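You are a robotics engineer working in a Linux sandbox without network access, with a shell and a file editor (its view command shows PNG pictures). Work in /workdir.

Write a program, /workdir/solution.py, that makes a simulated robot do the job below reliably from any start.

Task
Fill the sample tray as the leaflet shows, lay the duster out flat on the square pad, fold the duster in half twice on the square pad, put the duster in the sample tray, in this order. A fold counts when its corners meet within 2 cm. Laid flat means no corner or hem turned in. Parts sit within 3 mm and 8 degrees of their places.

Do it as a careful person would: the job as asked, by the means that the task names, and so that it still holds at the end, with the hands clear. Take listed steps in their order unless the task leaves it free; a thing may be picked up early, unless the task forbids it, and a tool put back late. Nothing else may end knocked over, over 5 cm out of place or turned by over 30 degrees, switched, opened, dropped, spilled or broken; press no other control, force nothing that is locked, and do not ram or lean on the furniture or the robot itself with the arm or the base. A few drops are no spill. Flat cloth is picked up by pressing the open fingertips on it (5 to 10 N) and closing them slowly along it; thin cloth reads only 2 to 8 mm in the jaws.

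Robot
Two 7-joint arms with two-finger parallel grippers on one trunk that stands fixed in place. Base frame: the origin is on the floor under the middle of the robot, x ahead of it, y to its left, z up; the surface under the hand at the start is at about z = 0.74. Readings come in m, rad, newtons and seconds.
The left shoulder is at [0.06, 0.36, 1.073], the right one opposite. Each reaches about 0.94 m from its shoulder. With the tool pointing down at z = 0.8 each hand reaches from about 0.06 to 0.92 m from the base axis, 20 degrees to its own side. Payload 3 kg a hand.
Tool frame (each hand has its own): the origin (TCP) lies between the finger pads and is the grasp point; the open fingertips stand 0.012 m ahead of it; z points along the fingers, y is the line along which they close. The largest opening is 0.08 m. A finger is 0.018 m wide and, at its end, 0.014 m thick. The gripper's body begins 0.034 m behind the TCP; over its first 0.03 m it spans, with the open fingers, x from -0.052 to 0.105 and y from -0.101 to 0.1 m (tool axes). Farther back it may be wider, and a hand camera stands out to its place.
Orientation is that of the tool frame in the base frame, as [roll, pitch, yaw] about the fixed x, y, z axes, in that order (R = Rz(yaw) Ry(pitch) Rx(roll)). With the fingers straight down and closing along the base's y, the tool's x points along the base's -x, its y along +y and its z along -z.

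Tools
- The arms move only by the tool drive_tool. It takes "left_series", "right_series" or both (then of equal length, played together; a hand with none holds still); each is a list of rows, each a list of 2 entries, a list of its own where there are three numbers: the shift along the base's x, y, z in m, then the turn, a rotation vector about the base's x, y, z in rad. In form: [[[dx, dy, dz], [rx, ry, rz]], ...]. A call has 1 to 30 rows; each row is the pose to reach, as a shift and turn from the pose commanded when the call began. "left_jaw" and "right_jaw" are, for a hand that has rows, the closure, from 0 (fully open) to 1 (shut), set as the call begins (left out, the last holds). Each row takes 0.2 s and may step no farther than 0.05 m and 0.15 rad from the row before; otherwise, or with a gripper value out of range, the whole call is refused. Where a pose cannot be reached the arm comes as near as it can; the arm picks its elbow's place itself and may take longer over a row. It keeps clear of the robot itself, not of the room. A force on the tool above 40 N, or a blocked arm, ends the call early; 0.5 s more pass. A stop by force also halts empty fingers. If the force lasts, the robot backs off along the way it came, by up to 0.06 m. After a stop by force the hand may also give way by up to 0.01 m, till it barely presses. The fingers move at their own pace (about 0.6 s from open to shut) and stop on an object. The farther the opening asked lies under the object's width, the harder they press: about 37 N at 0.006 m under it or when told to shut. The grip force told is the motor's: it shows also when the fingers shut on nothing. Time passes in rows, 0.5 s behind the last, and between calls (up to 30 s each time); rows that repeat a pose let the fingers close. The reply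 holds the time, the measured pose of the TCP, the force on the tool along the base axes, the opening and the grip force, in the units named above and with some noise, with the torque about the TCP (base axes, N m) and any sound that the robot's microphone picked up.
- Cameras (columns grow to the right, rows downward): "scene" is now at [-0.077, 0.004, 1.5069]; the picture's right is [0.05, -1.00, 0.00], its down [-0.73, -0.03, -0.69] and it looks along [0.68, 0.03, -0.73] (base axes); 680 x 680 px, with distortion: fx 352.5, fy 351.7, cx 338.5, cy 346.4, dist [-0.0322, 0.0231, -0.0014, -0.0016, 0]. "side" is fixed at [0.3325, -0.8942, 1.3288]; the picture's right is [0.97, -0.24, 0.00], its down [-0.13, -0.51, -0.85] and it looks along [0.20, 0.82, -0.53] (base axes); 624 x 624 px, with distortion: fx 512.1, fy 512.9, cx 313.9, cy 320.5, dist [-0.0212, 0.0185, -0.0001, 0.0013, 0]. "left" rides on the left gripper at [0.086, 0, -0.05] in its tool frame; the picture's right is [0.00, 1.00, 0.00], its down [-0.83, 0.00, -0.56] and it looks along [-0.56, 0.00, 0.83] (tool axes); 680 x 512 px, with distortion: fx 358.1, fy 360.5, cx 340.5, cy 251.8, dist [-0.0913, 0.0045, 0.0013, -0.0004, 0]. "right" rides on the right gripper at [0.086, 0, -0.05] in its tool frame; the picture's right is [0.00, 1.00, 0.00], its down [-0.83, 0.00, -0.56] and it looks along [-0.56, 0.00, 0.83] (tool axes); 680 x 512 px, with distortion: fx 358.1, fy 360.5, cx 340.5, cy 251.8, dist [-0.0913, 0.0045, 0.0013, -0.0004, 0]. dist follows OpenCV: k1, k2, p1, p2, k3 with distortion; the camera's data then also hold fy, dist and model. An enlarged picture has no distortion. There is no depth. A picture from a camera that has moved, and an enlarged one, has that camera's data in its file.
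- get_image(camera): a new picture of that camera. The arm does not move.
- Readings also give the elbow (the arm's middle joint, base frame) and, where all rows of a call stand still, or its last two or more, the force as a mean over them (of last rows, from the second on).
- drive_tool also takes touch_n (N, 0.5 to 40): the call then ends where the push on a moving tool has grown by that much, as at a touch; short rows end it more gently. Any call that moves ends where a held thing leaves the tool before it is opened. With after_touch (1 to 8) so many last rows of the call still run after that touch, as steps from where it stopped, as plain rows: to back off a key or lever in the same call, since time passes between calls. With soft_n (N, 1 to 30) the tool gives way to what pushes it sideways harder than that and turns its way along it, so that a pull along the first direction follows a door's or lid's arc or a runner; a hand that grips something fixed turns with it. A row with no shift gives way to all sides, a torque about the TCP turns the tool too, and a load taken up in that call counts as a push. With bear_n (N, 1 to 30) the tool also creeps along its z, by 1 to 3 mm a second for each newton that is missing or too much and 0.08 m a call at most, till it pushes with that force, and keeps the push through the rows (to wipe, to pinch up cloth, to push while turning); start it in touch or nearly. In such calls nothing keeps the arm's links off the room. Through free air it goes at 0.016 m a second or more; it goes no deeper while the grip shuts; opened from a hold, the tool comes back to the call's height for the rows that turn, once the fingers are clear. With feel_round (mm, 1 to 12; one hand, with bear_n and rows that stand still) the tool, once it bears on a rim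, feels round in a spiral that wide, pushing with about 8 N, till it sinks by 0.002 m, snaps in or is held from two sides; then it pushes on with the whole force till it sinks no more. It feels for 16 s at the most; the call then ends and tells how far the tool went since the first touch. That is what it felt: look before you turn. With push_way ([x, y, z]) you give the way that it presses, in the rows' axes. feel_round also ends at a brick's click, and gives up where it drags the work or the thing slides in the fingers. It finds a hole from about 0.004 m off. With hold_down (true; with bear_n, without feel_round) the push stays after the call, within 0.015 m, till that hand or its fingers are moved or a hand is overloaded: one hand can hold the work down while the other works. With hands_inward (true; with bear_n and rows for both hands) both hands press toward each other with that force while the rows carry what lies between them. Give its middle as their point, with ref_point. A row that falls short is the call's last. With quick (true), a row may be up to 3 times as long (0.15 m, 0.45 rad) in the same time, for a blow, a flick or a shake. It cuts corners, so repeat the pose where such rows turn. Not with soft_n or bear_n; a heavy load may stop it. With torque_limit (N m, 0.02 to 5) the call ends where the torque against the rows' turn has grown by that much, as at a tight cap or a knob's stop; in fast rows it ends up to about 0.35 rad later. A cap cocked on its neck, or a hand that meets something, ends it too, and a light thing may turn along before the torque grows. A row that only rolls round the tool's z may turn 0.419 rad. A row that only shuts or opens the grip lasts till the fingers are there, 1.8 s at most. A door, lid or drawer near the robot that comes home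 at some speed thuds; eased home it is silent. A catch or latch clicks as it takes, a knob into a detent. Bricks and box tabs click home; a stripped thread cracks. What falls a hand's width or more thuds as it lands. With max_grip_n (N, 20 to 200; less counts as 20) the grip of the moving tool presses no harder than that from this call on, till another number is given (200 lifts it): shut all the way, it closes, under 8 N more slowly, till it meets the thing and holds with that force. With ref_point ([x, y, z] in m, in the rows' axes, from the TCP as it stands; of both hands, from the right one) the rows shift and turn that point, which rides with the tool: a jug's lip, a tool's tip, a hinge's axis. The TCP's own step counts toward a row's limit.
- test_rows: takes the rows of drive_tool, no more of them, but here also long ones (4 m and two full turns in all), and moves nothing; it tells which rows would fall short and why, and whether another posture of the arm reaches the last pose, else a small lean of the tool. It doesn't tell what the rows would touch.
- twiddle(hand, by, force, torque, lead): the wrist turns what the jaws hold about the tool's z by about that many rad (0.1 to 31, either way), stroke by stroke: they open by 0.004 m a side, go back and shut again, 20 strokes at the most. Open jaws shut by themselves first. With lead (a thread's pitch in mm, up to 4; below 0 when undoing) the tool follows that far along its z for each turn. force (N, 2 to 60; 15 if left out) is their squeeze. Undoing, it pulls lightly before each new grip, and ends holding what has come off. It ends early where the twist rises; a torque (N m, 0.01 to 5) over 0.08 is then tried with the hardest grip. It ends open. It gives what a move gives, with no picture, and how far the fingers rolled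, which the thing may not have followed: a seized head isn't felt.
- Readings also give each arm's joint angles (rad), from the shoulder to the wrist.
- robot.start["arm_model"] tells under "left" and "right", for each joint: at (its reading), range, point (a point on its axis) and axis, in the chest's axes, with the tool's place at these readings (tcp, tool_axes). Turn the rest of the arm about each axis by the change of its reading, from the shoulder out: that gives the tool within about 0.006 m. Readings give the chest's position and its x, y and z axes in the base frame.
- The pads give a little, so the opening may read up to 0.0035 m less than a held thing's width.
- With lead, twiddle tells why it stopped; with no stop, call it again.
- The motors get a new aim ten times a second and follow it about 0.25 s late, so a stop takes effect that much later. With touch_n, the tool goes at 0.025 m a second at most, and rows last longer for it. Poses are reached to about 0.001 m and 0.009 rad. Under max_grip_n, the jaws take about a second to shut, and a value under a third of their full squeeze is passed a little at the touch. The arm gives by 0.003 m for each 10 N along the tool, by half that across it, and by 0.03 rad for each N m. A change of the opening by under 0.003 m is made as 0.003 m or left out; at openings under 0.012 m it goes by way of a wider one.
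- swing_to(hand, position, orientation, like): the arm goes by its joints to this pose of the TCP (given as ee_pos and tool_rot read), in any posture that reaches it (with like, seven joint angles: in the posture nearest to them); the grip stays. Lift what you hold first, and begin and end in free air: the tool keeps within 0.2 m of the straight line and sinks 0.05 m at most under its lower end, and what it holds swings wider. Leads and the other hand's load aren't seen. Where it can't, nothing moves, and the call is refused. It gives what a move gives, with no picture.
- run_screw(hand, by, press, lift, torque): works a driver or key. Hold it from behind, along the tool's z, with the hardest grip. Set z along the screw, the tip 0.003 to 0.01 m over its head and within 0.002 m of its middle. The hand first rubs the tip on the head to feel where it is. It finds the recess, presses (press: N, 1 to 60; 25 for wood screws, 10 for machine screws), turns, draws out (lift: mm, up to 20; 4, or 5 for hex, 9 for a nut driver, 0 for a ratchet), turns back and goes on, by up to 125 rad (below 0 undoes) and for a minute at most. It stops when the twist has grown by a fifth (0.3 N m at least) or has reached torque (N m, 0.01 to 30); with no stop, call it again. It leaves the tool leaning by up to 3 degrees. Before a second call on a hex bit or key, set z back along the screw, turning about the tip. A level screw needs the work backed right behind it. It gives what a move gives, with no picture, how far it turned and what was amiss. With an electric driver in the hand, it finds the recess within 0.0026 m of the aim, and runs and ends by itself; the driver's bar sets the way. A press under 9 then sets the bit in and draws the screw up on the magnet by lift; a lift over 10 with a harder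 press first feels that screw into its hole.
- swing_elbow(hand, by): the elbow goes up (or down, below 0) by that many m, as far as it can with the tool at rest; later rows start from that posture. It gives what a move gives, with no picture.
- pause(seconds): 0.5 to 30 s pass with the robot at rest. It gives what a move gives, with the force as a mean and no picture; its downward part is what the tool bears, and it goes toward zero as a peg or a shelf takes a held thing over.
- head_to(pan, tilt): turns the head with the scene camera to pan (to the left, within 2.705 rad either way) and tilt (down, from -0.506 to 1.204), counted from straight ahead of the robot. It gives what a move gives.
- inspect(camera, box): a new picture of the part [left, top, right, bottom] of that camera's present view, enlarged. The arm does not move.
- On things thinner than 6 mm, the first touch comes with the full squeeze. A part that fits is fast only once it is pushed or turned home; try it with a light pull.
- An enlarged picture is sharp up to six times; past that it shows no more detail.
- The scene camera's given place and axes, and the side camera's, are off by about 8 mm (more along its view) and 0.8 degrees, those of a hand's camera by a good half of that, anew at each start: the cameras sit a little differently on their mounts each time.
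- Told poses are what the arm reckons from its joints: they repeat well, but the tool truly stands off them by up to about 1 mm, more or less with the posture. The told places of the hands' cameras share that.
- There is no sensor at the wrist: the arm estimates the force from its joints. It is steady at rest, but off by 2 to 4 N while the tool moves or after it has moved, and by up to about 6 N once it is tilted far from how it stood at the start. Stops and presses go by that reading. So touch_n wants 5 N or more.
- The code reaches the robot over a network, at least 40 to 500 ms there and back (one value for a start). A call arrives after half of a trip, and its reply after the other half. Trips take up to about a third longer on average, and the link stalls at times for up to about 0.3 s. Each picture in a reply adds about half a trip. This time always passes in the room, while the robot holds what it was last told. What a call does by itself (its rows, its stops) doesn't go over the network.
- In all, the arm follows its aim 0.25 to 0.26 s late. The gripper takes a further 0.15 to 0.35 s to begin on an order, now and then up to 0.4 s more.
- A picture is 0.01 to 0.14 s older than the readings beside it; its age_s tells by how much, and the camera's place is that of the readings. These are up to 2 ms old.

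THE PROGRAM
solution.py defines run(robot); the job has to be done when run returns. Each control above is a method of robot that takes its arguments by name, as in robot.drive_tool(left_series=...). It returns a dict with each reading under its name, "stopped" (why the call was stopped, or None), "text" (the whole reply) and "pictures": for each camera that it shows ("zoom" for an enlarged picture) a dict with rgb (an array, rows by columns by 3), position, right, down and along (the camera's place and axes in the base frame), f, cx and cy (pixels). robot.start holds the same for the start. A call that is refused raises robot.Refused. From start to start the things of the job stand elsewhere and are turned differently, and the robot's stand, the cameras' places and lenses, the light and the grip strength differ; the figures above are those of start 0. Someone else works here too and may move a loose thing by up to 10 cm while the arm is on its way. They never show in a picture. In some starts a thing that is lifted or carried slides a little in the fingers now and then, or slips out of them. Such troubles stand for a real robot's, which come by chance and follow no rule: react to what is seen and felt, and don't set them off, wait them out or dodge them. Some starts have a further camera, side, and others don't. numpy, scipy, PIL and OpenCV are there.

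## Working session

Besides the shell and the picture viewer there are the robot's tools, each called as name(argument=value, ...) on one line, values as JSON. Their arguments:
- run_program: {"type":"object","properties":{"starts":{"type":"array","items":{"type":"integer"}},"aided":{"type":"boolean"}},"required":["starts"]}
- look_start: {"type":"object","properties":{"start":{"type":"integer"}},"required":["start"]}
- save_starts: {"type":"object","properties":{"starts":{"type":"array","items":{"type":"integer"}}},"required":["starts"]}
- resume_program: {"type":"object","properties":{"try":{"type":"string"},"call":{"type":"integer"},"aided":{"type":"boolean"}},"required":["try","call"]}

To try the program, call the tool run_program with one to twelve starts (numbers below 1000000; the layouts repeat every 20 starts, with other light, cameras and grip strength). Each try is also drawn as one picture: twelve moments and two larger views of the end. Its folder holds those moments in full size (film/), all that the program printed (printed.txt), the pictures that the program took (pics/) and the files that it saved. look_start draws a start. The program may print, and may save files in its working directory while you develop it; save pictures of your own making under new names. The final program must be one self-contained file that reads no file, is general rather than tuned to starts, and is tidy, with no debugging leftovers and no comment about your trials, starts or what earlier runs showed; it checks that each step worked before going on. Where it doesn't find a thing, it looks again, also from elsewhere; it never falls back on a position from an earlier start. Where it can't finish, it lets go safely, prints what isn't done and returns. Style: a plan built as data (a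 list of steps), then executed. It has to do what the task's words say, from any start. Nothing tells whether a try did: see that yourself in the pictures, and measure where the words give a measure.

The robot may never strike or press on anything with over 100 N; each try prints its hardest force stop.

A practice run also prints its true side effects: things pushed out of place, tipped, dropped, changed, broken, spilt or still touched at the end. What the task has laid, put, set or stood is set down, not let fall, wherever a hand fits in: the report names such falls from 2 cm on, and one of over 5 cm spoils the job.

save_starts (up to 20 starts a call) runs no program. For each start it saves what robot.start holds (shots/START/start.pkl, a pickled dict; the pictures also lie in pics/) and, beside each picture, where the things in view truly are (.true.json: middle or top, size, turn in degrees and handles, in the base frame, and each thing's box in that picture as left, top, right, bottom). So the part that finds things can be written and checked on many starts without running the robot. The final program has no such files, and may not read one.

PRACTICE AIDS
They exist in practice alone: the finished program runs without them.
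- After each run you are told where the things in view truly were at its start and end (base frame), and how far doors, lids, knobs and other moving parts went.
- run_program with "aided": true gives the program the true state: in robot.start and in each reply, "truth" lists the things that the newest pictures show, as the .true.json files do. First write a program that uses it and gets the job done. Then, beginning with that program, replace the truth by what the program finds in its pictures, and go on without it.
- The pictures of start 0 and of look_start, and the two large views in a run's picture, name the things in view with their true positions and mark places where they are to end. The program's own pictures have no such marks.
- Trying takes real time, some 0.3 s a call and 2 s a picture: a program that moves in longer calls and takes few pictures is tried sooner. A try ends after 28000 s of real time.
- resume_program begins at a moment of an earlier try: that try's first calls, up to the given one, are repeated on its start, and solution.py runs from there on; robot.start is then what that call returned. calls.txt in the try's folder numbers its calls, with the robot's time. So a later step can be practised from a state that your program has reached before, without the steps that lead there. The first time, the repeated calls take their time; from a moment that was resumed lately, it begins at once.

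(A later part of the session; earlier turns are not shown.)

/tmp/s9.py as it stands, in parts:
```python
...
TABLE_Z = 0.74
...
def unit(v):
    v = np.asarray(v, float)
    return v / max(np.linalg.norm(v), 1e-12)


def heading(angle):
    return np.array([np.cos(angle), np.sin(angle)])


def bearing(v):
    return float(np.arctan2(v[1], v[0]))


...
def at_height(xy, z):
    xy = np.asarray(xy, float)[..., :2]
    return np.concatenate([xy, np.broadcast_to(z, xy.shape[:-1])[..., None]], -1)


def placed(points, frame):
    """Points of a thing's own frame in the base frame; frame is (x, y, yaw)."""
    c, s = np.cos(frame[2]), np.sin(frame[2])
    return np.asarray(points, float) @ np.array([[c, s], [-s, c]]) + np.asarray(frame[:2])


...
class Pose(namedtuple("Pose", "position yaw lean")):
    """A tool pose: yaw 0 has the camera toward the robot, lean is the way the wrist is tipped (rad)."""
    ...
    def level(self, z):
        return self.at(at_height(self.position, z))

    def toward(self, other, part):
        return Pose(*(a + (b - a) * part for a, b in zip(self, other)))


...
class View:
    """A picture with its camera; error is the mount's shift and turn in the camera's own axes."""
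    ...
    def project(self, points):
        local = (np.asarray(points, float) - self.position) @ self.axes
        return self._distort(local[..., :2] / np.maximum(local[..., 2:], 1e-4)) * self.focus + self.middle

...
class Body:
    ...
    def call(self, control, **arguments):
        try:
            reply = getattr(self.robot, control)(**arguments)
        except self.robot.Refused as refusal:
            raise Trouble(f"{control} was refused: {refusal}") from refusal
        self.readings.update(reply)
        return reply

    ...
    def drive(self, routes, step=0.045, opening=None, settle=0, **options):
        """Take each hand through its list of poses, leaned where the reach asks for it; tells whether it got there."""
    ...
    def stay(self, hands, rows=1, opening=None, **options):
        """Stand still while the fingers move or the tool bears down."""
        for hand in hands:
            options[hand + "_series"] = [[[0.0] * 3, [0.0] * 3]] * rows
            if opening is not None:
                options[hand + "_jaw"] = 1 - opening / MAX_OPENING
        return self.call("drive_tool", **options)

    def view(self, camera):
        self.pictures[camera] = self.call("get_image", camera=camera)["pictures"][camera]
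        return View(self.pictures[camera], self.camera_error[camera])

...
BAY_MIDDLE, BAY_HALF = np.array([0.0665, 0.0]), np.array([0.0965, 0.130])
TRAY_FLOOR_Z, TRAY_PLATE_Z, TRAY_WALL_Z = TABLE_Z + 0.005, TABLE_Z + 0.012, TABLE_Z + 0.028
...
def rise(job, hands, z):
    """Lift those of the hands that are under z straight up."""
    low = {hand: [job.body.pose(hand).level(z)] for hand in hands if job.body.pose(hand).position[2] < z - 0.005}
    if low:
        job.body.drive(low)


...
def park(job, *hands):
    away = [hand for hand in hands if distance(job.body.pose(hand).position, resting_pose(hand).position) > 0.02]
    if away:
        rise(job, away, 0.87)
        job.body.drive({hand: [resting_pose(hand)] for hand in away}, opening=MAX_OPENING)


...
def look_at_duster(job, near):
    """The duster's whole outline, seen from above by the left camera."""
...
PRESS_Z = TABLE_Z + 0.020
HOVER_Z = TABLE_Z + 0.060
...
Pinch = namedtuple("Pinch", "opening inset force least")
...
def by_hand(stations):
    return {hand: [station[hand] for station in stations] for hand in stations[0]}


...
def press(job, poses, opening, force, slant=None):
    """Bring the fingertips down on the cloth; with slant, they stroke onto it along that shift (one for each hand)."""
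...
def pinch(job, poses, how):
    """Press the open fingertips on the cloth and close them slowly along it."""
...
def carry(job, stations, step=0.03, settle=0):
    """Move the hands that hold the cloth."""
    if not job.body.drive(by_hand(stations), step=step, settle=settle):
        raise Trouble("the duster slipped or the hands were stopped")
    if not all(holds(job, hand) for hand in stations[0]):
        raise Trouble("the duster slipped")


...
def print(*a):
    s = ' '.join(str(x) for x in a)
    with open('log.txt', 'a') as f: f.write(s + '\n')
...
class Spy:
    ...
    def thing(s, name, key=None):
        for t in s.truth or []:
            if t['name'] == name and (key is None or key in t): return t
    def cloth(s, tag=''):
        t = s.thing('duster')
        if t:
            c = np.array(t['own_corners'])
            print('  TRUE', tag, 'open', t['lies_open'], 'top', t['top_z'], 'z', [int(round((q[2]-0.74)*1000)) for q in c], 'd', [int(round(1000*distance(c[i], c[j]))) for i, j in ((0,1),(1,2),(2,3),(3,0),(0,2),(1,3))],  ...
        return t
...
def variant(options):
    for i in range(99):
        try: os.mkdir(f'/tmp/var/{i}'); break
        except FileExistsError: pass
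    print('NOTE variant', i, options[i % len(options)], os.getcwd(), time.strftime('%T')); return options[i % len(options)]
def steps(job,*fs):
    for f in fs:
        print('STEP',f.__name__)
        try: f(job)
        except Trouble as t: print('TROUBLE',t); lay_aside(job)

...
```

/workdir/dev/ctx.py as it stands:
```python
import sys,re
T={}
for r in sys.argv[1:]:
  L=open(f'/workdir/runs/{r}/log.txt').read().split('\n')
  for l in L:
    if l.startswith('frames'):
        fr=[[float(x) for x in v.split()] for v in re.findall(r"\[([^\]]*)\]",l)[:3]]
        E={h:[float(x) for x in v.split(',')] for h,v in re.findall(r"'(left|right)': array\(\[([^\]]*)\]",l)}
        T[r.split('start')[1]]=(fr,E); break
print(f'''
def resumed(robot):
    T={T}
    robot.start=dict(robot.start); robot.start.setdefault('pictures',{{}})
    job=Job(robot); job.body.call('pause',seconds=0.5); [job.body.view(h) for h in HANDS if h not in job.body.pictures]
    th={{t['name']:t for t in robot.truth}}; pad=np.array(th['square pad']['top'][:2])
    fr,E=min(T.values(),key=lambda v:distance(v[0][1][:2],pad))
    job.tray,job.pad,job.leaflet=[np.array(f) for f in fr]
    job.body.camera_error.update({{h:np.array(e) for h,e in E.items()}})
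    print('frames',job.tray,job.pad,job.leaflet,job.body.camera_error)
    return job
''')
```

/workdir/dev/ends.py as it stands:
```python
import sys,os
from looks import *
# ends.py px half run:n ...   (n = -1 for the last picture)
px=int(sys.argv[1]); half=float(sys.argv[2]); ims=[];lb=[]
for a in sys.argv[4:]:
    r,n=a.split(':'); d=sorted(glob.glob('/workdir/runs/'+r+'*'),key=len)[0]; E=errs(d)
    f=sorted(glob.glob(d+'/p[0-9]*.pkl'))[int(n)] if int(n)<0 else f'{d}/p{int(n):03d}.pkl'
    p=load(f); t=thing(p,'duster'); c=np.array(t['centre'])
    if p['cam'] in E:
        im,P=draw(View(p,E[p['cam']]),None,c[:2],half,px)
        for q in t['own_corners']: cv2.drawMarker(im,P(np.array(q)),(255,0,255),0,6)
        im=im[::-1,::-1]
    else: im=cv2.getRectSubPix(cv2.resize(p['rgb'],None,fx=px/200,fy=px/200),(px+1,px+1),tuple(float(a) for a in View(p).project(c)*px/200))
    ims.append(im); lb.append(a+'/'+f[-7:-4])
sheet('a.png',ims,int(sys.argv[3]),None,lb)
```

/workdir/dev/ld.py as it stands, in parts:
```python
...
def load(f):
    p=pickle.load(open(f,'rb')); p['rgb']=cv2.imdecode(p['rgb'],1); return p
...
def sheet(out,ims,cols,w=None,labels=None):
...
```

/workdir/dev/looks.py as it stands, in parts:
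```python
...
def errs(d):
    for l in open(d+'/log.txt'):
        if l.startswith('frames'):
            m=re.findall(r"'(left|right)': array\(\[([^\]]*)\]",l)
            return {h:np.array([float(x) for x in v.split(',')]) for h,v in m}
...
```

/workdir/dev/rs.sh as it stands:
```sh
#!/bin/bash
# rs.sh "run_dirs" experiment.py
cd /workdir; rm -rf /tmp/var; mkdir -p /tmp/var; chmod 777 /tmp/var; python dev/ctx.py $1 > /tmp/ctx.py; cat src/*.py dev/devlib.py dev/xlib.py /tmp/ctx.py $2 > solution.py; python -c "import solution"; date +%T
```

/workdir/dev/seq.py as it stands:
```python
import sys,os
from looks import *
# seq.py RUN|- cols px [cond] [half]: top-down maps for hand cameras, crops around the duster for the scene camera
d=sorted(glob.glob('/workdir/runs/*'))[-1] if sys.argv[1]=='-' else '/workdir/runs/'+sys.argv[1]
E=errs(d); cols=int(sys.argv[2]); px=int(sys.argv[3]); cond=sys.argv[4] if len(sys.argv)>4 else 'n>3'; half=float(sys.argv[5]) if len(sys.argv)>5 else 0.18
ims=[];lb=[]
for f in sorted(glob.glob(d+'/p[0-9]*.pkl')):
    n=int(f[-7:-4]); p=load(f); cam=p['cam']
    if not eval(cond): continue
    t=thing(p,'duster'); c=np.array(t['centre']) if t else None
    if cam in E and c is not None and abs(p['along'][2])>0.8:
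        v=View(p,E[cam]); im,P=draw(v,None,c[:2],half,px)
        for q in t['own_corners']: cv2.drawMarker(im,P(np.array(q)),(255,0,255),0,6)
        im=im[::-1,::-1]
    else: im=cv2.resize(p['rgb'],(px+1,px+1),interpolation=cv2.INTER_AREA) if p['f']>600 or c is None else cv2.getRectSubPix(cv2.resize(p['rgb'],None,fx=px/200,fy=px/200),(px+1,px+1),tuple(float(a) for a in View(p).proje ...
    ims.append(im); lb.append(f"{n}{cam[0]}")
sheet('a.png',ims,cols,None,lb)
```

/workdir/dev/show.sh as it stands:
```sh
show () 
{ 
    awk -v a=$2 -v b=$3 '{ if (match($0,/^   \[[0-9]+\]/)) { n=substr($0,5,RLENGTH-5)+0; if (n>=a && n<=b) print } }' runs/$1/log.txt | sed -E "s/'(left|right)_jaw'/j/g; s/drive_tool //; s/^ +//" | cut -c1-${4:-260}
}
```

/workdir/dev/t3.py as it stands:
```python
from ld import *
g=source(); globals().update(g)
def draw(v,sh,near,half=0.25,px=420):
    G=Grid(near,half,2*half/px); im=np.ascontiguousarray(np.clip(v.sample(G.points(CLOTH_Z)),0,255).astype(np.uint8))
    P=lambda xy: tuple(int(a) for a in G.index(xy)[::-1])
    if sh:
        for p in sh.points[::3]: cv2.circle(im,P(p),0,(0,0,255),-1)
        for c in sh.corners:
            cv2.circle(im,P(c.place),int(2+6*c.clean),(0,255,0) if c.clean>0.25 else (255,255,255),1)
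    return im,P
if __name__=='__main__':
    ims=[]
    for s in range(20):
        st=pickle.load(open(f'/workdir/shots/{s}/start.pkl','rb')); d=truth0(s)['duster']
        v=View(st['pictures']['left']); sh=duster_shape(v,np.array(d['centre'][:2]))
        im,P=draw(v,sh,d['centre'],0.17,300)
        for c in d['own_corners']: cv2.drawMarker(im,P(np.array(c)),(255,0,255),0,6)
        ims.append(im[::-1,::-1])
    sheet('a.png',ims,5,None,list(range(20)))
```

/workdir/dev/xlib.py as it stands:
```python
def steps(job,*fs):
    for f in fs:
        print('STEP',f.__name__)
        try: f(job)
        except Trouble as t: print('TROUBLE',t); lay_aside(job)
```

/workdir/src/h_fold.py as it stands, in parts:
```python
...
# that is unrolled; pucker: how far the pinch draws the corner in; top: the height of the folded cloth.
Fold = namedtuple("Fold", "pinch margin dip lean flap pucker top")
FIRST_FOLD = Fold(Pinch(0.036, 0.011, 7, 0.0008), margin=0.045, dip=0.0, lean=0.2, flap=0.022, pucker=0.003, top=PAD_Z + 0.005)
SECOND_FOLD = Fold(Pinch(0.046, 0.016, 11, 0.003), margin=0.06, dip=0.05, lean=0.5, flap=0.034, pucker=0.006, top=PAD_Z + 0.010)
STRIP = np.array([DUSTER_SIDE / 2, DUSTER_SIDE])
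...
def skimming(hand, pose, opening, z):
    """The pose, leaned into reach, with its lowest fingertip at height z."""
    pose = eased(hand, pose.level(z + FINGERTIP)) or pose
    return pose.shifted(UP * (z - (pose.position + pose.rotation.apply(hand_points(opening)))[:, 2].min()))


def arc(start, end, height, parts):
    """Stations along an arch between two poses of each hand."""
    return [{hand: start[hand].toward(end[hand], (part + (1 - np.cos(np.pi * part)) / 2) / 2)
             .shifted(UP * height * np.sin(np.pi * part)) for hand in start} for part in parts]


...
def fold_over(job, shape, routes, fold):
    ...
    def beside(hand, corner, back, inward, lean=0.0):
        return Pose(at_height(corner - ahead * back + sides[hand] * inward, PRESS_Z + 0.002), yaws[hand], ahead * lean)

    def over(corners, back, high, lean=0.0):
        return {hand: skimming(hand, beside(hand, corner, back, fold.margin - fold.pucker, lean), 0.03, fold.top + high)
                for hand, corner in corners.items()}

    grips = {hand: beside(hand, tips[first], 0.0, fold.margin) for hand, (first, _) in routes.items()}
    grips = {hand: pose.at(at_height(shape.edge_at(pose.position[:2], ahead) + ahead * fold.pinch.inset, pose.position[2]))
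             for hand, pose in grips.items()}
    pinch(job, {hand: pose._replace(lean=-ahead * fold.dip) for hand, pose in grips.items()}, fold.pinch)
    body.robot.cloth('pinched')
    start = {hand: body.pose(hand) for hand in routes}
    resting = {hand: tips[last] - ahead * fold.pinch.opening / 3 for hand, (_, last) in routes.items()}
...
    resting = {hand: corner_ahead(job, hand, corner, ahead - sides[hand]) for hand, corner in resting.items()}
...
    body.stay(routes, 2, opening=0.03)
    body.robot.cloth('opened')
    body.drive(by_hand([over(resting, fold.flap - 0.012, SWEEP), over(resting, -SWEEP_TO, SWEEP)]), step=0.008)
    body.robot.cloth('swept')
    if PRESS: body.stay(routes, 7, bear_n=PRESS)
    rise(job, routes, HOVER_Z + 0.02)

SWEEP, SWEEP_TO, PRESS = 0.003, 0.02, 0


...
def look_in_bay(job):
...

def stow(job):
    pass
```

View /workdir/view/a.png

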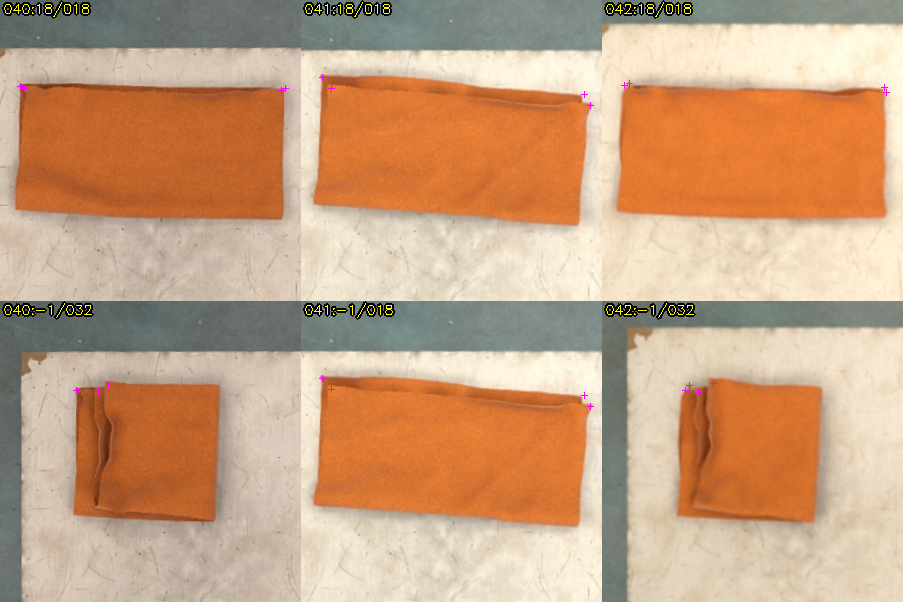

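```bash
cd /workdir/dev; python - <<'E'
from looks import *
ims=[];lb=[]
for r,n in (('040_start9',26),('042_start7',26),('040_start9',12)):
    p=load(f'/workdir/runs/{r}/p{n:03d}.pkl'); im=p['rgb'].copy(); v=View(p,errs('/workdir/runs/'+r)[p['cam']])
    for q in thing(p,'duster')['own_corners']: cv2.drawMarker(im,tuple(int(a) for a in v.project(q)),(255,0,255),0,10)
    ims.append(cv2.resize(im,(440,331))); lb.append(r)
sheet('a.png',ims,3,None,lb)
E
. ./show.sh; cd ..; show 041_start5 20 25 170;  show 040_start9 22 24 170; show 042_start7 22 24 170
```

```text
[20] t=356.3 {j: 0.425} Lx15 [0.505, 0.0469, 0.8068] F[-0.3, 0.9, 1.3] o=0.0459/0.0
[21] t=357.7 {} Lx4 [0.5052, 0.0473, 0.7626] F[-0.5, 0.8, 1.6] o=0.0459/0.1
[22] t=359.7 {'bear_n': 11} Lx7 [0.5056, 0.0478, 0.756] F[-2.8, 3.5, 9.4] o=0.0455/0.1
[23] t=361.7 {'bear_n': 11, j: 1.0} Lx3 [0.5063, 0.0471, 0.7559] F[-0.9, -0.6, 10.8] o=0.003/39.4
[24] t=362.9 {j: 1.0} Lx3 [0.5053, 0.0477, 0.7645] F[-1.4, 0.8, -0.3] o=0.003/40.4
[25] t=363.9 {} Lx2 [0.5054, 0.0478, 0.7644] F[-1.5, 0.7, -0.4] o=0.003/40.0
[22] t=221.8 {'bear_n': 11} Lx7 [0.5695, -0.0959, 0.7555] F[-3.6, 3.0, 11.4] o=0.0456/0.1
[23] t=223.8 {'bear_n': 11, j: 1.0} Lx3 [0.5705, -0.0964, 0.7558] F[-3.2, 2.0, 11.8] o=0.0031/44.6
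[24] t=225.0 {j: 1.0} Lx3 [0.5688, -0.0953, 0.7621] F[-1.9, 0.3, 0.4] o=0.0031/45.2
[22] t=501.2 {'bear_n': 11} Lx7 [0.694, 0.0053, 0.7558] F[-2.5, 0.6, 10.6] o=0.0458/0.1
[23] t=503.4 {'bear_n': 11, j: 1.0} Lx3 [0.6955, 0.0055, 0.7558] F[-1.2, -1.2, 11.4] o=0.0031/31.5
[24] t=504.5 {j: 1.0} Lx3 [0.6944, 0.0064, 0.7627] F[0.1, -1.6, -1.5] o=0.0031/32.3
```

View /workdir/view/a.png

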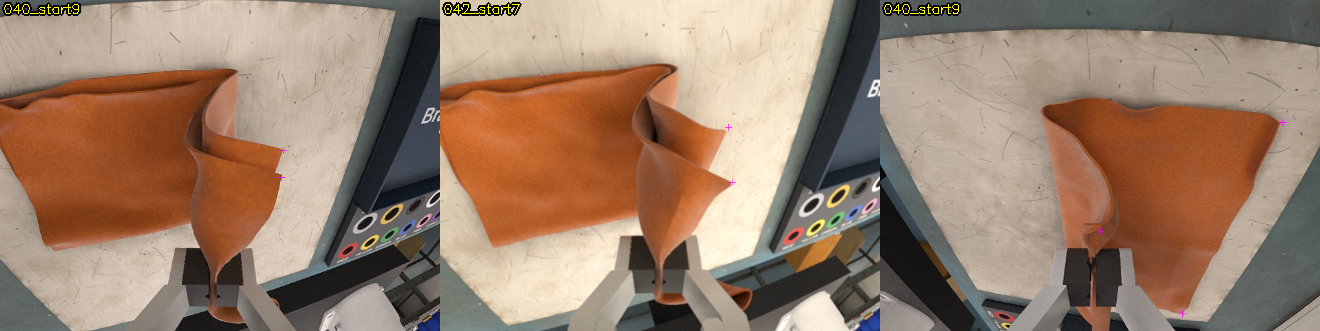

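```bash
cd /workdir; python - <<'E'
p='/workdir/src/h_fold.py'; s=open(p).read()
s=s.replace('"pinch margin dip lean flap pucker top"','"pinch margin dip lean high flap pucker top"')
s=s.replace("lean=0.2, flap=0.022","lean=0.2, high=0.004, flap=0.020").replace("lean=0.5, flap=0.034","lean=0.6, high=0.015, flap=0.036").replace("11, 0.003)","11, 0.0025)")
s=s.replace('''    carry(job, arc(start, over(resting, fold.flap, 0.004, fold.lean), 0.075, np.arange(1, 7) / 10), settle=1)''','''    carry(job, arc(start, over(resting, fold.flap, fold.high), 0.075 - fold.high / 2, np.arange(1, 7) / 10), settle=1)''')
s=s.replace('''    carry(job, arc(start, over(resting, fold.flap, 0.004, fold.lean), 0.075, np.arange(7, 11) / 10), settle=1)''','''    carry(job, arc(start, over(resting, fold.flap, fold.high, fold.lean), 0.075 - fold.high / 2, np.arange(7, 11) / 10), settle=1)''')
open(p,'w').write(s)
E
cat > dev/x.py <<'E'
@dev
def run(robot):
    global SECOND_FOLD
    job=resumed(robot); b=job.body
    lean,high,flap=variant([(0.6,0.015,0.036)]*3)
    SECOND_FOLD=SECOND_FOLD._replace(lean=lean,high=high,flap=flap)
    look_at_duster(job,job.pad[:2])
    steps(job,fold_twice)
E
dev/rs.sh "037_start9 037_start5 037_start10 037_start7 037_start11 037_start0 037_start1" dev/x.py
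```

```text
00:20:28
```

resume_program(try="040_start9", call=107, aided=true)

```text
start 9: the program ran to its end; ended at 241 s after 18 calls; force stops 0; side effects: none; picture: runs/043_start9/film.png
truly, at the start (base frame, m): gold sample reflector middle [0.403, -0.516, 0.754], turned 93.0 degrees; white sample reflector middle [0.588, -0.691, 0.754], turned 176.0 degrees; silver sample reflector middle [0.64, -0.62, 0.754], turned -170.0 degrees; brown sample reflector middle [0.352, -0.6, 0.754], turned -20.0 degrees; black sample reflector middle [0.592, -0.52, 0.754], turned -40.0 degrees; blue sample lens middle [0.444, -0.597, 0.751], turned -105.0 degrees; pink sample lens middle [0.464, -0.529, 0.751], turned -118.0 degrees; red sample lens middle [0.425, -0.712, 0.751], turned 39.0 degrees; purple sample lens middle [0.662, -0.501, 0.751], turned 139.0 degrees; yellow sample lens middle [0.525, -0.718, 0.751], turned -156.0 degrees; green sample lens middle [0.677, -0.557, 0.751], turned 18.0 degrees; duster middle [0.541, 0.327, 0.756], its own corners [[0.516, 0.395, 0.741], [0.475, 0.328, 0.742], [0.597, 0.248, 0.741], [0.651, 0.41, 0.745]], 37% lying open; square pad top [0.5, 0.025, 0.742], turned -90.0 degrees; sample tray top [0.567, -0.31, 0.745], turned -90.0 degrees; sample tray middle [0.5, -0.31, 0.754], turned -90.0 degrees; sample tray leaflet middle [0.854, -0.266, 0.873], turned -96.0 degrees
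truly, at the end (base frame, m): gold sample reflector middle [0.403, -0.516, 0.754], turned 93.0 degrees; white sample reflector middle [0.588, -0.691, 0.754], turned 176.0 degrees; silver sample reflector middle [0.64, -0.62, 0.754], turned -170.0 degrees; brown sample reflector middle [0.352, -0.6, 0.754], turned -20.0 degrees; black sample reflector middle [0.592, -0.52, 0.754], turned -40.0 degrees; blue sample lens middle [0.444, -0.597, 0.751], turned -105.0 degrees; pink sample lens middle [0.464, -0.529, 0.751], turned -118.0 degrees; red sample lens middle [0.425, -0.712, 0.751], turned 39.0 degrees; purple sample lens middle [0.662, -0.501, 0.751], turned 139.0 degrees; yellow sample lens middle [0.525, -0.718, 0.751], turned -156.0 degrees; green sample lens middle [0.677, -0.557, 0.751], turned 18.0 degrees; duster middle [0.568, 0.072, 0.747], its own corners [[0.632, 0.122, 0.766], [0.627, 0.133, 0.766], [0.628, 0.134, 0.75], [0.631, 0.138, 0.751]], 26% lying open; square pad top [0.5, 0.025, 0.742], turned -90.0 degrees; sample tray top [0.567, -0.31, 0.745], turned -90.0 degrees; sample tray middle [0.5, -0.31, 0.754], turned -90.0 degrees
```

resume_program(try="042_start7", call=247, aided=true)

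```text
start 7: the program ran to its end; ended at 521 s after 18 calls; force stops 0; side effects: none; picture: runs/044_start7/film.png
truly, at the start (base frame, m): gold sample reflector middle [0.659, -0.483, 0.754], turned -38.0 degrees; white sample reflector middle [0.581, -0.412, 0.754], turned -178.0 degrees; silver sample reflector middle [0.67, -0.411, 0.754], turned 2.0 degrees; brown sample reflector middle [0.752, -0.504, 0.754], turned -116.0 degrees; black sample reflector middle [0.772, -0.576, 0.754], turned 33.0 degrees; blue sample lens middle [0.861, -0.372, 0.751], turned -32.0 degrees; pink sample lens middle [0.536, -0.612, 0.751], turned 116.0 degrees; red sample lens middle [0.488, -0.448, 0.751], turned 12.0 degrees; purple sample lens middle [0.726, -0.4, 0.751], turned 127.0 degrees; yellow sample lens middle [0.526, -0.539, 0.751], turned 51.0 degrees; green sample lens middle [0.822, -0.47, 0.751], turned -4.0 degrees; duster middle [0.685, 0.425, 0.755], its own corners [[0.637, 0.495, 0.741], [0.615, 0.421, 0.741], [0.773, 0.329, 0.741], [0.798, 0.502, 0.742]], 45% lying open; square pad top [0.65, 0.125, 0.742], turned -90.0 degrees; sample tray top [0.717, -0.21, 0.745], turned -90.0 degrees; sample tray middle [0.65, -0.21, 0.754], turned -90.0 degrees
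truly, at the end (base frame, m): gold sample reflector middle [0.659, -0.483, 0.754], turned -38.0 degrees; white sample reflector middle [0.581, -0.412, 0.754], turned -178.0 degrees; silver sample reflector middle [0.67, -0.411, 0.754], turned 2.0 degrees; brown sample reflector middle [0.752, -0.504, 0.754], turned -116.0 degrees; black sample reflector middle [0.772, -0.576, 0.754], turned 33.0 degrees; blue sample lens middle [0.861, -0.372, 0.751], turned -32.0 degrees; pink sample lens middle [0.536, -0.612, 0.751], turned 116.0 degrees; red sample lens middle [0.488, -0.448, 0.751], turned 12.0 degrees; purple sample lens middle [0.726, -0.4, 0.751], turned 127.0 degrees; yellow sample lens middle [0.526, -0.539, 0.751], turned 51.0 degrees; green sample lens middle [0.822, -0.47, 0.751], turned -4.0 degrees; duster middle [0.695, 0.167, 0.748], its own corners [[0.761, 0.227, 0.753], [0.75, 0.231, 0.758], [0.759, 0.215, 0.765], [0.756, 0.233, 0.743]], 27% lying open; square pad top [0.65, 0.125, 0.742], turned -90.0 degrees; sample tray top [0.717, -0.21, 0.745], turned -90.0 degrees; sample tray middle [0.65, -0.21, 0.754], turned -90.0 degrees
```

```bash
cd /workdir; ABS=1 python dev/rel.py '04[34]_*'; cd dev; python ends.py 300 0.11 3 043:-1 044:-1
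```

```text
== 043_start9 0 (0.6, 0.015, 0.036)
    S (628,-113,3) (626,-109,12) (628,148,11) (630,152,12)
   pinched S (615,-122,3) (606,-123,12) (627,133,12) (629,138,12)
   AHEAD left [-4. -2.] [0.6279 0.1354] 
   ahead S (618,-3,83) (616,0,98) (627,133,12) (629,138,12)
   opened P h16 d23 (631,122,27) (626,133,26) (628,134,10) (631,138,11)
   swept P h16 d23 (632,122,26) (627,133,25) (629,134,10) (632,138,10)
    P h16 d22 (632,122,26) (627,133,26) (628,134,10) (631,138,11)
== 044_start7 1 (0.6, 0.015, 0.036)
    S (758,246,16) (749,-10,8) (754,-8,4) (756,251,3)
   pinched S (759,226,16) (731,-23,28) (738,-21,20) (756,233,3)
   AHEAD left [ -2. -10.] [0.7547 0.2285] 
   ahead S (759,226,16) (746,111,105) (745,110,101) (756,233,3)
   opened P h35 d55 (761,226,14) (754,198,46) (758,199,37) (756,233,3)
   swept P h18 d29 (761,227,13) (750,231,18) (759,215,25) (756,233,3)
    P h18 d29 (761,227,13) (750,231,18) (759,215,25) (756,233,3)
```

View /workdir/view/a.png

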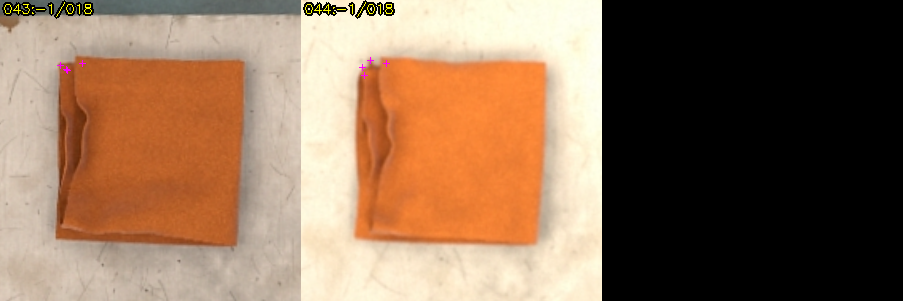

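```bash
cd /workdir; cat > dev/x.py <<'E'
@dev
def run(robot):
    job=resumed(robot); b=job.body
    variant([0])
    shape=look_at_duster(job,job.pad[:2])
    c=shape.tips[2].place
    def cl(tag):
        b.view('left'); robot.cloth(tag)
    for force,secs,back in ((10,0,0.025),(10,15,0.025),(25,15,0.025)):
        pose=Pose(at_height(c+[-0.04,-back],PRESS_Z+0.007),-np.pi/2)
        press(job,{'left':pose},0.045,force,{'left':Y*0.03})
        b.stay(['left'],4,bear_n=force,hold_down=True)
        cl('down')
        if secs: b.call('pause',seconds=secs)
        rise(job,['left'],HOVER_Z+0.02); cl('up')
    b.call('pause',seconds=20); cl('later')
    look_at_duster(job,job.pad[:2])
E
dev/rs.sh "037_start9 037_start5 037_start10 037_start7 037_start11 037_start0 037_start1" dev/x.py
```

```text
00:27:02
```

resume_program(try="044_start7", call=265, aided=true)

```text
start 7: the program ran to its end; ended at 600 s after 32 calls; force stops 0; side effects: none; picture: runs/045_start7/film.png
truly, at the start (base frame, m): gold sample reflector middle [0.659, -0.483, 0.754], turned -38.0 degrees; white sample reflector middle [0.581, -0.412, 0.754], turned -178.0 degrees; silver sample reflector middle [0.67, -0.411, 0.754], turned 2.0 degrees; brown sample reflector middle [0.752, -0.504, 0.754], turned -116.0 degrees; black sample reflector middle [0.772, -0.576, 0.754], turned 33.0 degrees; blue sample lens middle [0.861, -0.372, 0.751], turned -32.0 degrees; pink sample lens middle [0.536, -0.612, 0.751], turned 116.0 degrees; red sample lens middle [0.488, -0.448, 0.751], turned 12.0 degrees; purple sample lens middle [0.726, -0.4, 0.751], turned 127.0 degrees; yellow sample lens middle [0.526, -0.539, 0.751], turned 51.0 degrees; green sample lens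 middle [0.822, -0.47, 0.751], turned -4.0 degrees; duster middle [0.685, 0.425, 0.755], its own corners [[0.637, 0.495, 0.741], [0.615, 0.421, 0.741], [0.773, 0.329, 0.741], [0.798, 0.502, 0.742]], 45% lying open; square pad top [0.65, 0.125, 0.742], turned -90.0 degrees; sample tray top [0.717, -0.21, 0.745], turned -90.0 degrees; sample tray middle [0.65, -0.21, 0.754], turned -90.0 degrees
truly, at the end (base frame, m): gold sample reflector middle [0.659, -0.483, 0.754], turned -38.0 degrees; white sample reflector middle [0.581, -0.412, 0.754], turned -178.0 degrees; silver sample reflector middle [0.67, -0.411, 0.754], turned 2.0 degrees; brown sample reflector middle [0.752, -0.504, 0.754], turned -116.0 degrees; black sample reflector middle [0.772, -0.576, 0.754], turned 33.0 degrees; blue sample lens middle [0.861, -0.372, 0.751], turned -32.0 degrees; pink sample lens middle [0.536, -0.612, 0.751], turned 116.0 degrees; red sample lens middle [0.488, -0.448, 0.751], turned 12.0 degrees; purple sample lens middle [0.726, -0.4, 0.751], turned 127.0 degrees; yellow sample lens middle [0.526, -0.539, 0.751], turned 51.0 degrees; green sample lens middle [0.822, -0.47, 0.751], turned -4.0 degrees; duster middle [0.696, 0.167, 0.747], its own corners [[0.763, 0.229, 0.748], [0.753, 0.233, 0.751], [0.761, 0.219, 0.754], [0.759, 0.234, 0.743]], 27% lying open; square pad top [0.65, 0.125, 0.742], turned -90.0 degrees; sample tray top [0.717, -0.21, 0.745], turned -90.0 degrees; sample tray middle [0.65, -0.21, 0.754], turned -90.0 degrees
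```

```bash
cd /workdir; ABS=1 python dev/rel.py '045_*'; grep hold_down runs/045*/log.txt | cut -c1-150
```

```text
== 045_start7 0 0
    P h18 d29 (761,227,13) (750,231,18) (759,215,25) (756,233,3)
   down P h14 d15 (763,228,4) (752,233,6) (760,222,6) (757,236,3)
   up P h16 d19 (762,229,9) (751,233,11) (760,220,15) (757,235,3)
   down P h16 d17 (762,230,4) (752,232,10) (761,220,6) (757,236,3)
   up P h16 d19 (762,230,9) (751,233,11) (761,220,14) (757,235,3)
   down P h15 d15 (764,229,4) (753,231,9) (762,220,5) (759,235,3)
   up P h16 d19 (763,229,8) (753,233,11) (761,219,14) (759,234,3)
   later P h16 d19 (763,229,8) (753,233,11) (761,219,14) (759,234,3)
    P h16 d19 (763,229,8) (753,233,11) (761,219,14) (759,234,3)
   [8] t=530.0 drive_tool {'bear_n': 10, 'hold_down': True} Lx4 [0.7184, 0.2048, 0.7584] F[-3.2, -0.3, 9.8] o=0.0447/0.1
   [15] t=536.9 drive_tool {'bear_n': 10, 'hold_down': True} Lx4 [0.7182, 0.2041, 0.7585] F[-1.9, 0.1, 10.0] o=0.0447/0.1
   [23] t=559.3 drive_tool {'bear_n': 25, 'hold_down': True} Lx4 [0.7197, 0.203, 0.758] F[-8.0, 2.0, 26.3] o=0.0447/0.1
```

```bash
cd /workdir; python - <<'E'
p='/workdir/src/h_fold.py'; s=open(p).read()
s=s.replace("high=0.015, flap=0.036","high=0.015, flap=0.029")
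s=s.replace('''    body.drive(by_hand([over(resting, fold.flap - 0.012, SWEEP), over(resting, -SWEEP_TO, SWEEP)]), step=0.008)
    body.robot.cloth('swept')
    if PRESS: body.stay(routes, 7, bear_n=PRESS)
    rise(job, routes, HOVER_Z + 0.02)

SWEEP, SWEEP_TO, PRESS = 0.003, 0.02, 0
''','''    body.drive(by_hand([over(resting, fold.flap - 0.012, 0.002), over(resting, -0.02, 0.002)]), step=0.008)
    body.robot.cloth('swept')
    press(job, {hand: skimming(hand, beside(hand, corner, 0.022, 0.028), 0.0, fold.top + 0.002)
                for hand, corner in resting.items()}, 0.0, 8, dict.fromkeys(routes, ahead * 0.03))
    rise(job, routes, HOVER_Z + 0.02)
''')
s=s.replace('''def stow(job):
    pass
''','''CORNER_PINCH = Pinch(opening=0.07, inset=0.034, force=8, least=0.0025)
STOW_LEAN, STOW_HIGH = 0.0, 0.07


def stow(job):
    """Take the packet by the corner where its folds meet, draw it over the tray's wall and lay it in the bay."""
    body, shape, how = job.body, job.duster, CORNER_PINCH
    park(job, "left")
    spot = how.inset * np.sqrt(0.5) - shape.half
    start = Pose(at_height(placed(spot, shape.frame), PRESS_Z + 0.003), shape.frame[2] + np.pi / 4)
    pinch(job, {"right": start}, how)
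    body.view('right'); body.robot.cloth('pinched')
    end = Pose(at_height(placed(BAY_MIDDLE + spot + [0, -0.01], job.tray), TRAY_FLOOR_Z + 0.018), job.tray[2] + np.pi / 4)
    lean = -heading(end.yaw) * STOW_LEAN
    stations = [start.toward(end, part).level(TABLE_Z + high)._replace(lean=lean * tip)
                for part, high, tip in ((0.08, STOW_HIGH, 1), (0.8, STOW_HIGH, 1), (0.95, 0.04, 0.5))]
    carry(job, [{"right": station} for station in stations + [end]], step=0.02)
    body.view('right'); body.robot.cloth('carried')
    body.stay(["right"], 3, opening=0.06)
    rise(job, ["right"], HOVER_Z + 0.02)
    shape = look_in_bay(job)
''')
open(p,'w').write(s)
E
cat > dev/x.py <<'E'
@dev
def run(robot):
    job=resumed(robot); b=job.body
    variant([0])
    look_at_duster(job,job.pad[:2])
    steps(job,fold_twice,stow)
E
dev/rs.sh "037_start9 037_start5 037_start10 037_start7 037_start11 037_start0 037_start1" dev/x.py
```

```text
00:33:36
```

resume_program(try="040_start9", call=107, aided=true)

```text
start 9: the program ran to its end; ended at 271 s after 35 calls; force stops 0; side effects: none; picture: runs/046_start9/film.png
truly, at the start (base frame, m): gold sample reflector middle [0.403, -0.516, 0.754], turned 93.0 degrees; white sample reflector middle [0.588, -0.691, 0.754], turned 176.0 degrees; silver sample reflector middle [0.64, -0.62, 0.754], turned -170.0 degrees; brown sample reflector middle [0.352, -0.6, 0.754], turned -20.0 degrees; black sample reflector middle [0.592, -0.52, 0.754], turned -40.0 degrees; blue sample lens middle [0.444, -0.597, 0.751], turned -105.0 degrees; pink sample lens middle [0.464, -0.529, 0.751], turned -118.0 degrees; red sample lens middle [0.425, -0.712, 0.751], turned 39.0 degrees; purple sample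 lens middle [0.662, -0.501, 0.751], turned 139.0 degrees; yellow sample lens middle [0.525, -0.718, 0.751], turned -156.0 degrees; green sample lens middle [0.677, -0.557, 0.751], turned 18.0 degrees; duster middle [0.541, 0.327, 0.756], its own corners [[0.516, 0.395, 0.741], [0.475, 0.328, 0.742], [0.597, 0.248, 0.741], [0.651, 0.41, 0.745]], 37% lying open; square pad top [0.5, 0.025, 0.742], turned -90.0 degrees; sample tray top [0.567, -0.31, 0.745], turned -90.0 degrees; sample tray middle [0.5, -0.31, 0.754], turned -90.0 degrees; sample tray leaflet middle [0.854, -0.266, 0.873], turned -96.0 degrees
truly, at the end (base frame, m): gold sample reflector middle [0.403, -0.516, 0.754], turned 93.0 degrees; white sample reflector middle [0.588, -0.691, 0.754], turned 176.0 degrees; silver sample reflector middle [0.64, -0.62, 0.754], turned -170.0 degrees; brown sample reflector middle [0.352, -0.6, 0.754], turned -20.0 degrees; black sample reflector middle [0.592, -0.52, 0.754], turned -40.0 degrees; blue sample lens middle [0.444, -0.597, 0.751], turned -105.0 degrees; pink sample lens middle [0.464, -0.529, 0.751], turned -118.0 degrees; red sample lens middle [0.425, -0.712, 0.751], turned 39.0 degrees; purple sample lens middle [0.662, -0.501, 0.751], turned 139.0 degrees; yellow sample lens middle [0.525, -0.718, 0.751], turned -156.0 degrees; green sample lens middle [0.677, -0.557, 0.751], turned 18.0 degrees; duster middle [0.546, -0.309, 0.76], its own corners [[0.607, -0.242, 0.768], [0.6, -0.239, 0.764], [0.591, -0.235, 0.755], [0.587, -0.238, 0.759]], 15% lying open; square pad top [0.5, 0.025, 0.742], turned -90.0 degrees; sample tray top [0.567, -0.31, 0.745], turned -90.0 degrees; sample tray middle [0.5, -0.31, 0.754], turned -90.0 degrees; sample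 tray leaflet middle [0.854, -0.266, 0.873], turned -96.0 degrees
```

```bash
cd /workdir; python dev/rel.py '046_*'; grep "j.*1.0.*Rx" runs/046*/log.txt | cut -c1-150;  cd dev; python seq.py - 5 260 "n>15" 0.13
```

```text
== 046_start9 0 0
    S (2,-4,z3/12) (2,4,z12/11) len 265,257
   pinched S (8,1,z3/12) (2,5,z12/12) len 260,257
   AHEAD left [-3. -3.] [0.6293 0.1345] 
   ahead S (4,-3,z82/94) (2,5,z12/12) len 135,127
   opened P h12 d20 (1,-8,27) (-4,2,26) (-1,0,9) (3,4,11)
   swept P h12 d21 (1,-8,27) (-4,2,25) (-1,0,9) (3,4,10)
    P h12 d19 (1,-7,23) (-3,4,18) (0,-1,8) (3,3,7)
   pinched P h15 d20 (6,-9,20) (-3,3,18) (-2,2,7) (0,4,6)
   carried P h22 d24 (12,-4,29) (4,-1,26) (-6,4,17) (-9,2,19)
    P h20 d22 (11,-4,28) (4,0,24) (-5,4,15) (-9,0,19)
   TROUBLE it does not lie folded in the bay 
   [27] t=259.6 drive_tool {'bear_n': 8, 'right_jaw': 1.0} Rx3 [0.5228, 0.0322, 0.7571] F[-0.2, -0.4, 7.7] o=0.0045/45.2
   [28] t=260.8 drive_tool {'right_jaw': 1.0} Rx3 [0.5213, 0.0317, 0.7644] F[-0.4, -0.3, -1.7] o=0.0045/45.2
```

View /workdir/view/a.png

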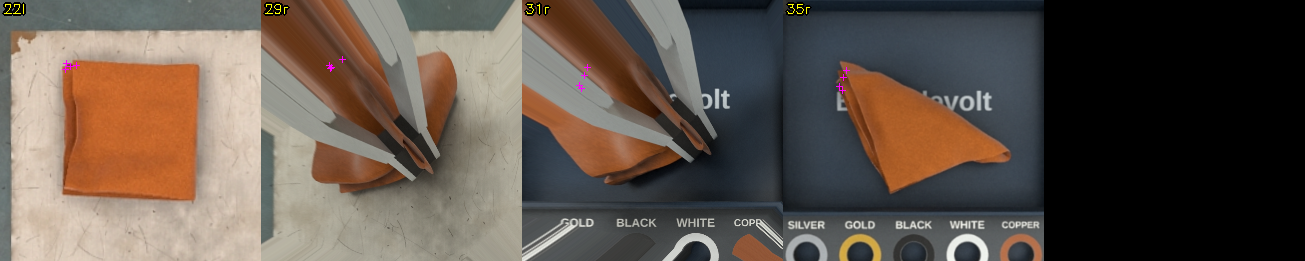

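```bash
cd /workdir; cat > dev/x.py <<'E'
@dev
def run(robot):
    job=resumed(robot); body=job.body
    kind,op,inset,force,dip,lean,un=variant([('corner',0.046,0.018,9,0.05,0.3,0),('mid',0.04,0.012,9,0.08,0.3,1),('mid',0.03,0.006,9,0.12,0.3,0)])
    shape=look_at_duster(job,job.pad[:2]); park(job,'left')
    if kind=='corner': inward=unit([1,1]); spot=-shape.half+inward*inset
    else: inward=Y; spot=np.array([0,inset-shape.half[1]])
    yaw=bearing(inward)-np.pi/2
    start=Pose(at_height(placed(spot,shape.frame),PRESS_Z+0.003),shape.frame[2]+yaw,-inward*dip)
    pinch(job,{'right':start},Pinch(op,inset,force,0.0008))
    body.view('right'); robot.cloth('pinched')
    end=Pose(at_height(placed(BAY_MIDDLE+spot+[0,-0.01],job.tray),TRAY_FLOOR_Z+0.02),job.tray[2]+yaw,-inward*dip)
    st=[start.toward(end,part).level(TABLE_Z+high)._replace(lean=-inward*lean*tip) for part,high,tip in ((0.08,0.07,1),(0.8,0.07,1),(0.95,0.04,0.5))]
    carry(job,[{'right':s} for s in st+[end]],step=0.02)
    body.view('right'); robot.cloth('carried')
    if un:
        body.stay(['right'],7,bear_n=5); body.stay(['right'],4,opening=op,bear_n=5)
    else: body.stay(['right'],3,opening=op)
    rise(job,['right'],HOVER_Z+0.02)
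    try: look_in_bay(job)
    except Trouble as t: print('TROUBLE',t)
E
dev/rs.sh "037_start9 037_start5 037_start10 037_start7 037_start11 037_start0 037_start1" dev/x.py
```

```text
00:37:53
```

resume_program(try="046_start9", call=129, aided=true)

```text
start 9: the program ran to its end; ended at 275 s after 17 calls; force stops 0; side effects: none; picture: runs/047_start9/film.png
truly, at the start (base frame, m): gold sample reflector middle [0.403, -0.516, 0.754], turned 93.0 degrees; white sample reflector middle [0.588, -0.691, 0.754], turned 176.0 degrees; silver sample reflector middle [0.64, -0.62, 0.754], turned -170.0 degrees; brown sample reflector middle [0.352, -0.6, 0.754], turned -20.0 degrees; black sample reflector middle [0.592, -0.52, 0.754], turned -40.0 degrees; blue sample lens middle [0.444, -0.597, 0.751], turned -105.0 degrees; pink sample lens middle [0.464, -0.529, 0.751], turned -118.0 degrees; red sample lens middle [0.425, -0.712, 0.751], turned 39.0 degrees; purple sample lens middle [0.662, -0.501, 0.751], turned 139.0 degrees; yellow sample lens middle [0.525, -0.718, 0.751], turned -156.0 degrees; green sample lens middle [0.677, -0.557, 0.751], turned 18.0 degrees; duster middle [0.541, 0.327, 0.756], its own corners [[0.516, 0.395, 0.741], [0.475, 0.328, 0.742], [0.597, 0.248, 0.741], [0.651, 0.41, 0.745]], 37% lying open; square pad top [0.5, 0.025, 0.742], turned -90.0 degrees; sample tray top [0.567, -0.31, 0.745], turned -90.0 degrees; sample tray middle [0.5, -0.31, 0.754], turned -90.0 degrees; sample tray leaflet middle [0.854, -0.266, 0.873], turned -96.0 degrees
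truly, at the end (base frame, m): gold sample reflector middle [0.403, -0.516, 0.754], turned 93.0 degrees; white sample reflector middle [0.588, -0.691, 0.754], turned 176.0 degrees; silver sample reflector middle [0.64, -0.62, 0.754], turned -170.0 degrees; brown sample reflector middle [0.352, -0.6, 0.754], turned -20.0 degrees; black sample reflector middle [0.592, -0.52, 0.754], turned -40.0 degrees; blue sample lens middle [0.444, -0.597, 0.751], turned -105.0 degrees; pink sample lens middle [0.464, -0.529, 0.751], turned -118.0 degrees; red sample lens middle [0.425, -0.712, 0.751], turned 39.0 degrees; purple sample lens middle [0.662, -0.501, 0.751], turned 139.0 degrees; yellow sample lens middle [0.525, -0.718, 0.751], turned -156.0 degrees; green sample lens middle [0.677, -0.557, 0.751], turned 18.0 degrees; duster middle [0.537, -0.312, 0.751], its own corners [[0.568, -0.24, 0.762], [0.556, -0.227, 0.763], [0.563, -0.226, 0.753], [0.563, -0.223, 0.753]], 25% lying open; square pad top [0.5, 0.025, 0.742], turned -90.0 degrees; sample tray top [0.567, -0.31, 0.745], turned -90.0 degrees; sample tray middle [0.5, -0.31, 0.754], turned -90.0 degrees; sample tray leaflet middle [0.854, -0.266, 0.873], turned -96.0 degrees
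```

resume_program(try="046_start9", call=129, aided=true)

```text
start 9: the program ran to its end; ended at 274 s after 18 calls; force stops 0; side effects: none; picture: runs/048_start9/film.png
truly, at the start (base frame, m): gold sample reflector middle [0.403, -0.516, 0.754], turned 93.0 degrees; white sample reflector middle [0.588, -0.691, 0.754], turned 176.0 degrees; silver sample reflector middle [0.64, -0.62, 0.754], turned -170.0 degrees; brown sample reflector middle [0.352, -0.6, 0.754], turned -20.0 degrees; black sample reflector middle [0.592, -0.52, 0.754], turned -40.0 degrees; blue sample lens middle [0.444, -0.597, 0.751], turned -105.0 degrees; pink sample lens middle [0.464, -0.529, 0.751], turned -118.0 degrees; red sample lens middle [0.425, -0.712, 0.751], turned 39.0 degrees; purple sample lens middle [0.662, -0.501, 0.751], turned 139.0 degrees; yellow sample lens middle [0.525, -0.718, 0.751], turned -156.0 degrees; green sample lens middle [0.677, -0.557, 0.751], turned 18.0 degrees; duster middle [0.541, 0.327, 0.756], its own corners [[0.516, 0.395, 0.741], [0.475, 0.328, 0.742], [0.597, 0.248, 0.741], [0.651, 0.41, 0.745]], 37% lying open; square pad top [0.5, 0.025, 0.742], turned -90.0 degrees; sample tray top [0.567, -0.31, 0.745], turned -90.0 degrees; sample tray middle [0.5, -0.31, 0.754], turned -90.0 degrees; sample tray leaflet middle [0.854, -0.266, 0.873], turned -96.0 degrees
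truly, at the end (base frame, m): gold sample reflector middle [0.403, -0.516, 0.754], turned 93.0 degrees; white sample reflector middle [0.588, -0.691, 0.754], turned 176.0 degrees; silver sample reflector middle [0.64, -0.62, 0.754], turned -170.0 degrees; brown sample reflector middle [0.352, -0.6, 0.754], turned -20.0 degrees; black sample reflector middle [0.592, -0.52, 0.754], turned -40.0 degrees; blue sample lens middle [0.444, -0.597, 0.751], turned -105.0 degrees; pink sample lens middle [0.464, -0.529, 0.751], turned -118.0 degrees; red sample lens middle [0.425, -0.712, 0.751], turned 39.0 degrees; purple sample lens middle [0.662, -0.501, 0.751], turned 139.0 degrees; yellow sample lens middle [0.525, -0.718, 0.751], turned -156.0 degrees; green sample lens middle [0.677, -0.557, 0.751], turned 18.0 degrees; duster middle [0.565, -0.326, 0.75], its own corners [[0.634, -0.279, 0.765], [0.622, -0.265, 0.762], [0.624, -0.257, 0.753], [0.619, -0.247, 0.753]], 27% lying open; square pad top [0.5, 0.025, 0.742], turned -90.0 degrees; sample tray top [0.567, -0.31, 0.745], turned -90.0 degrees; sample tray middle [0.5, -0.31, 0.754], turned -90.0 degrees; sample tray leaflet middle [0.854, -0.266, 0.873], turned -96.0 degrees
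```

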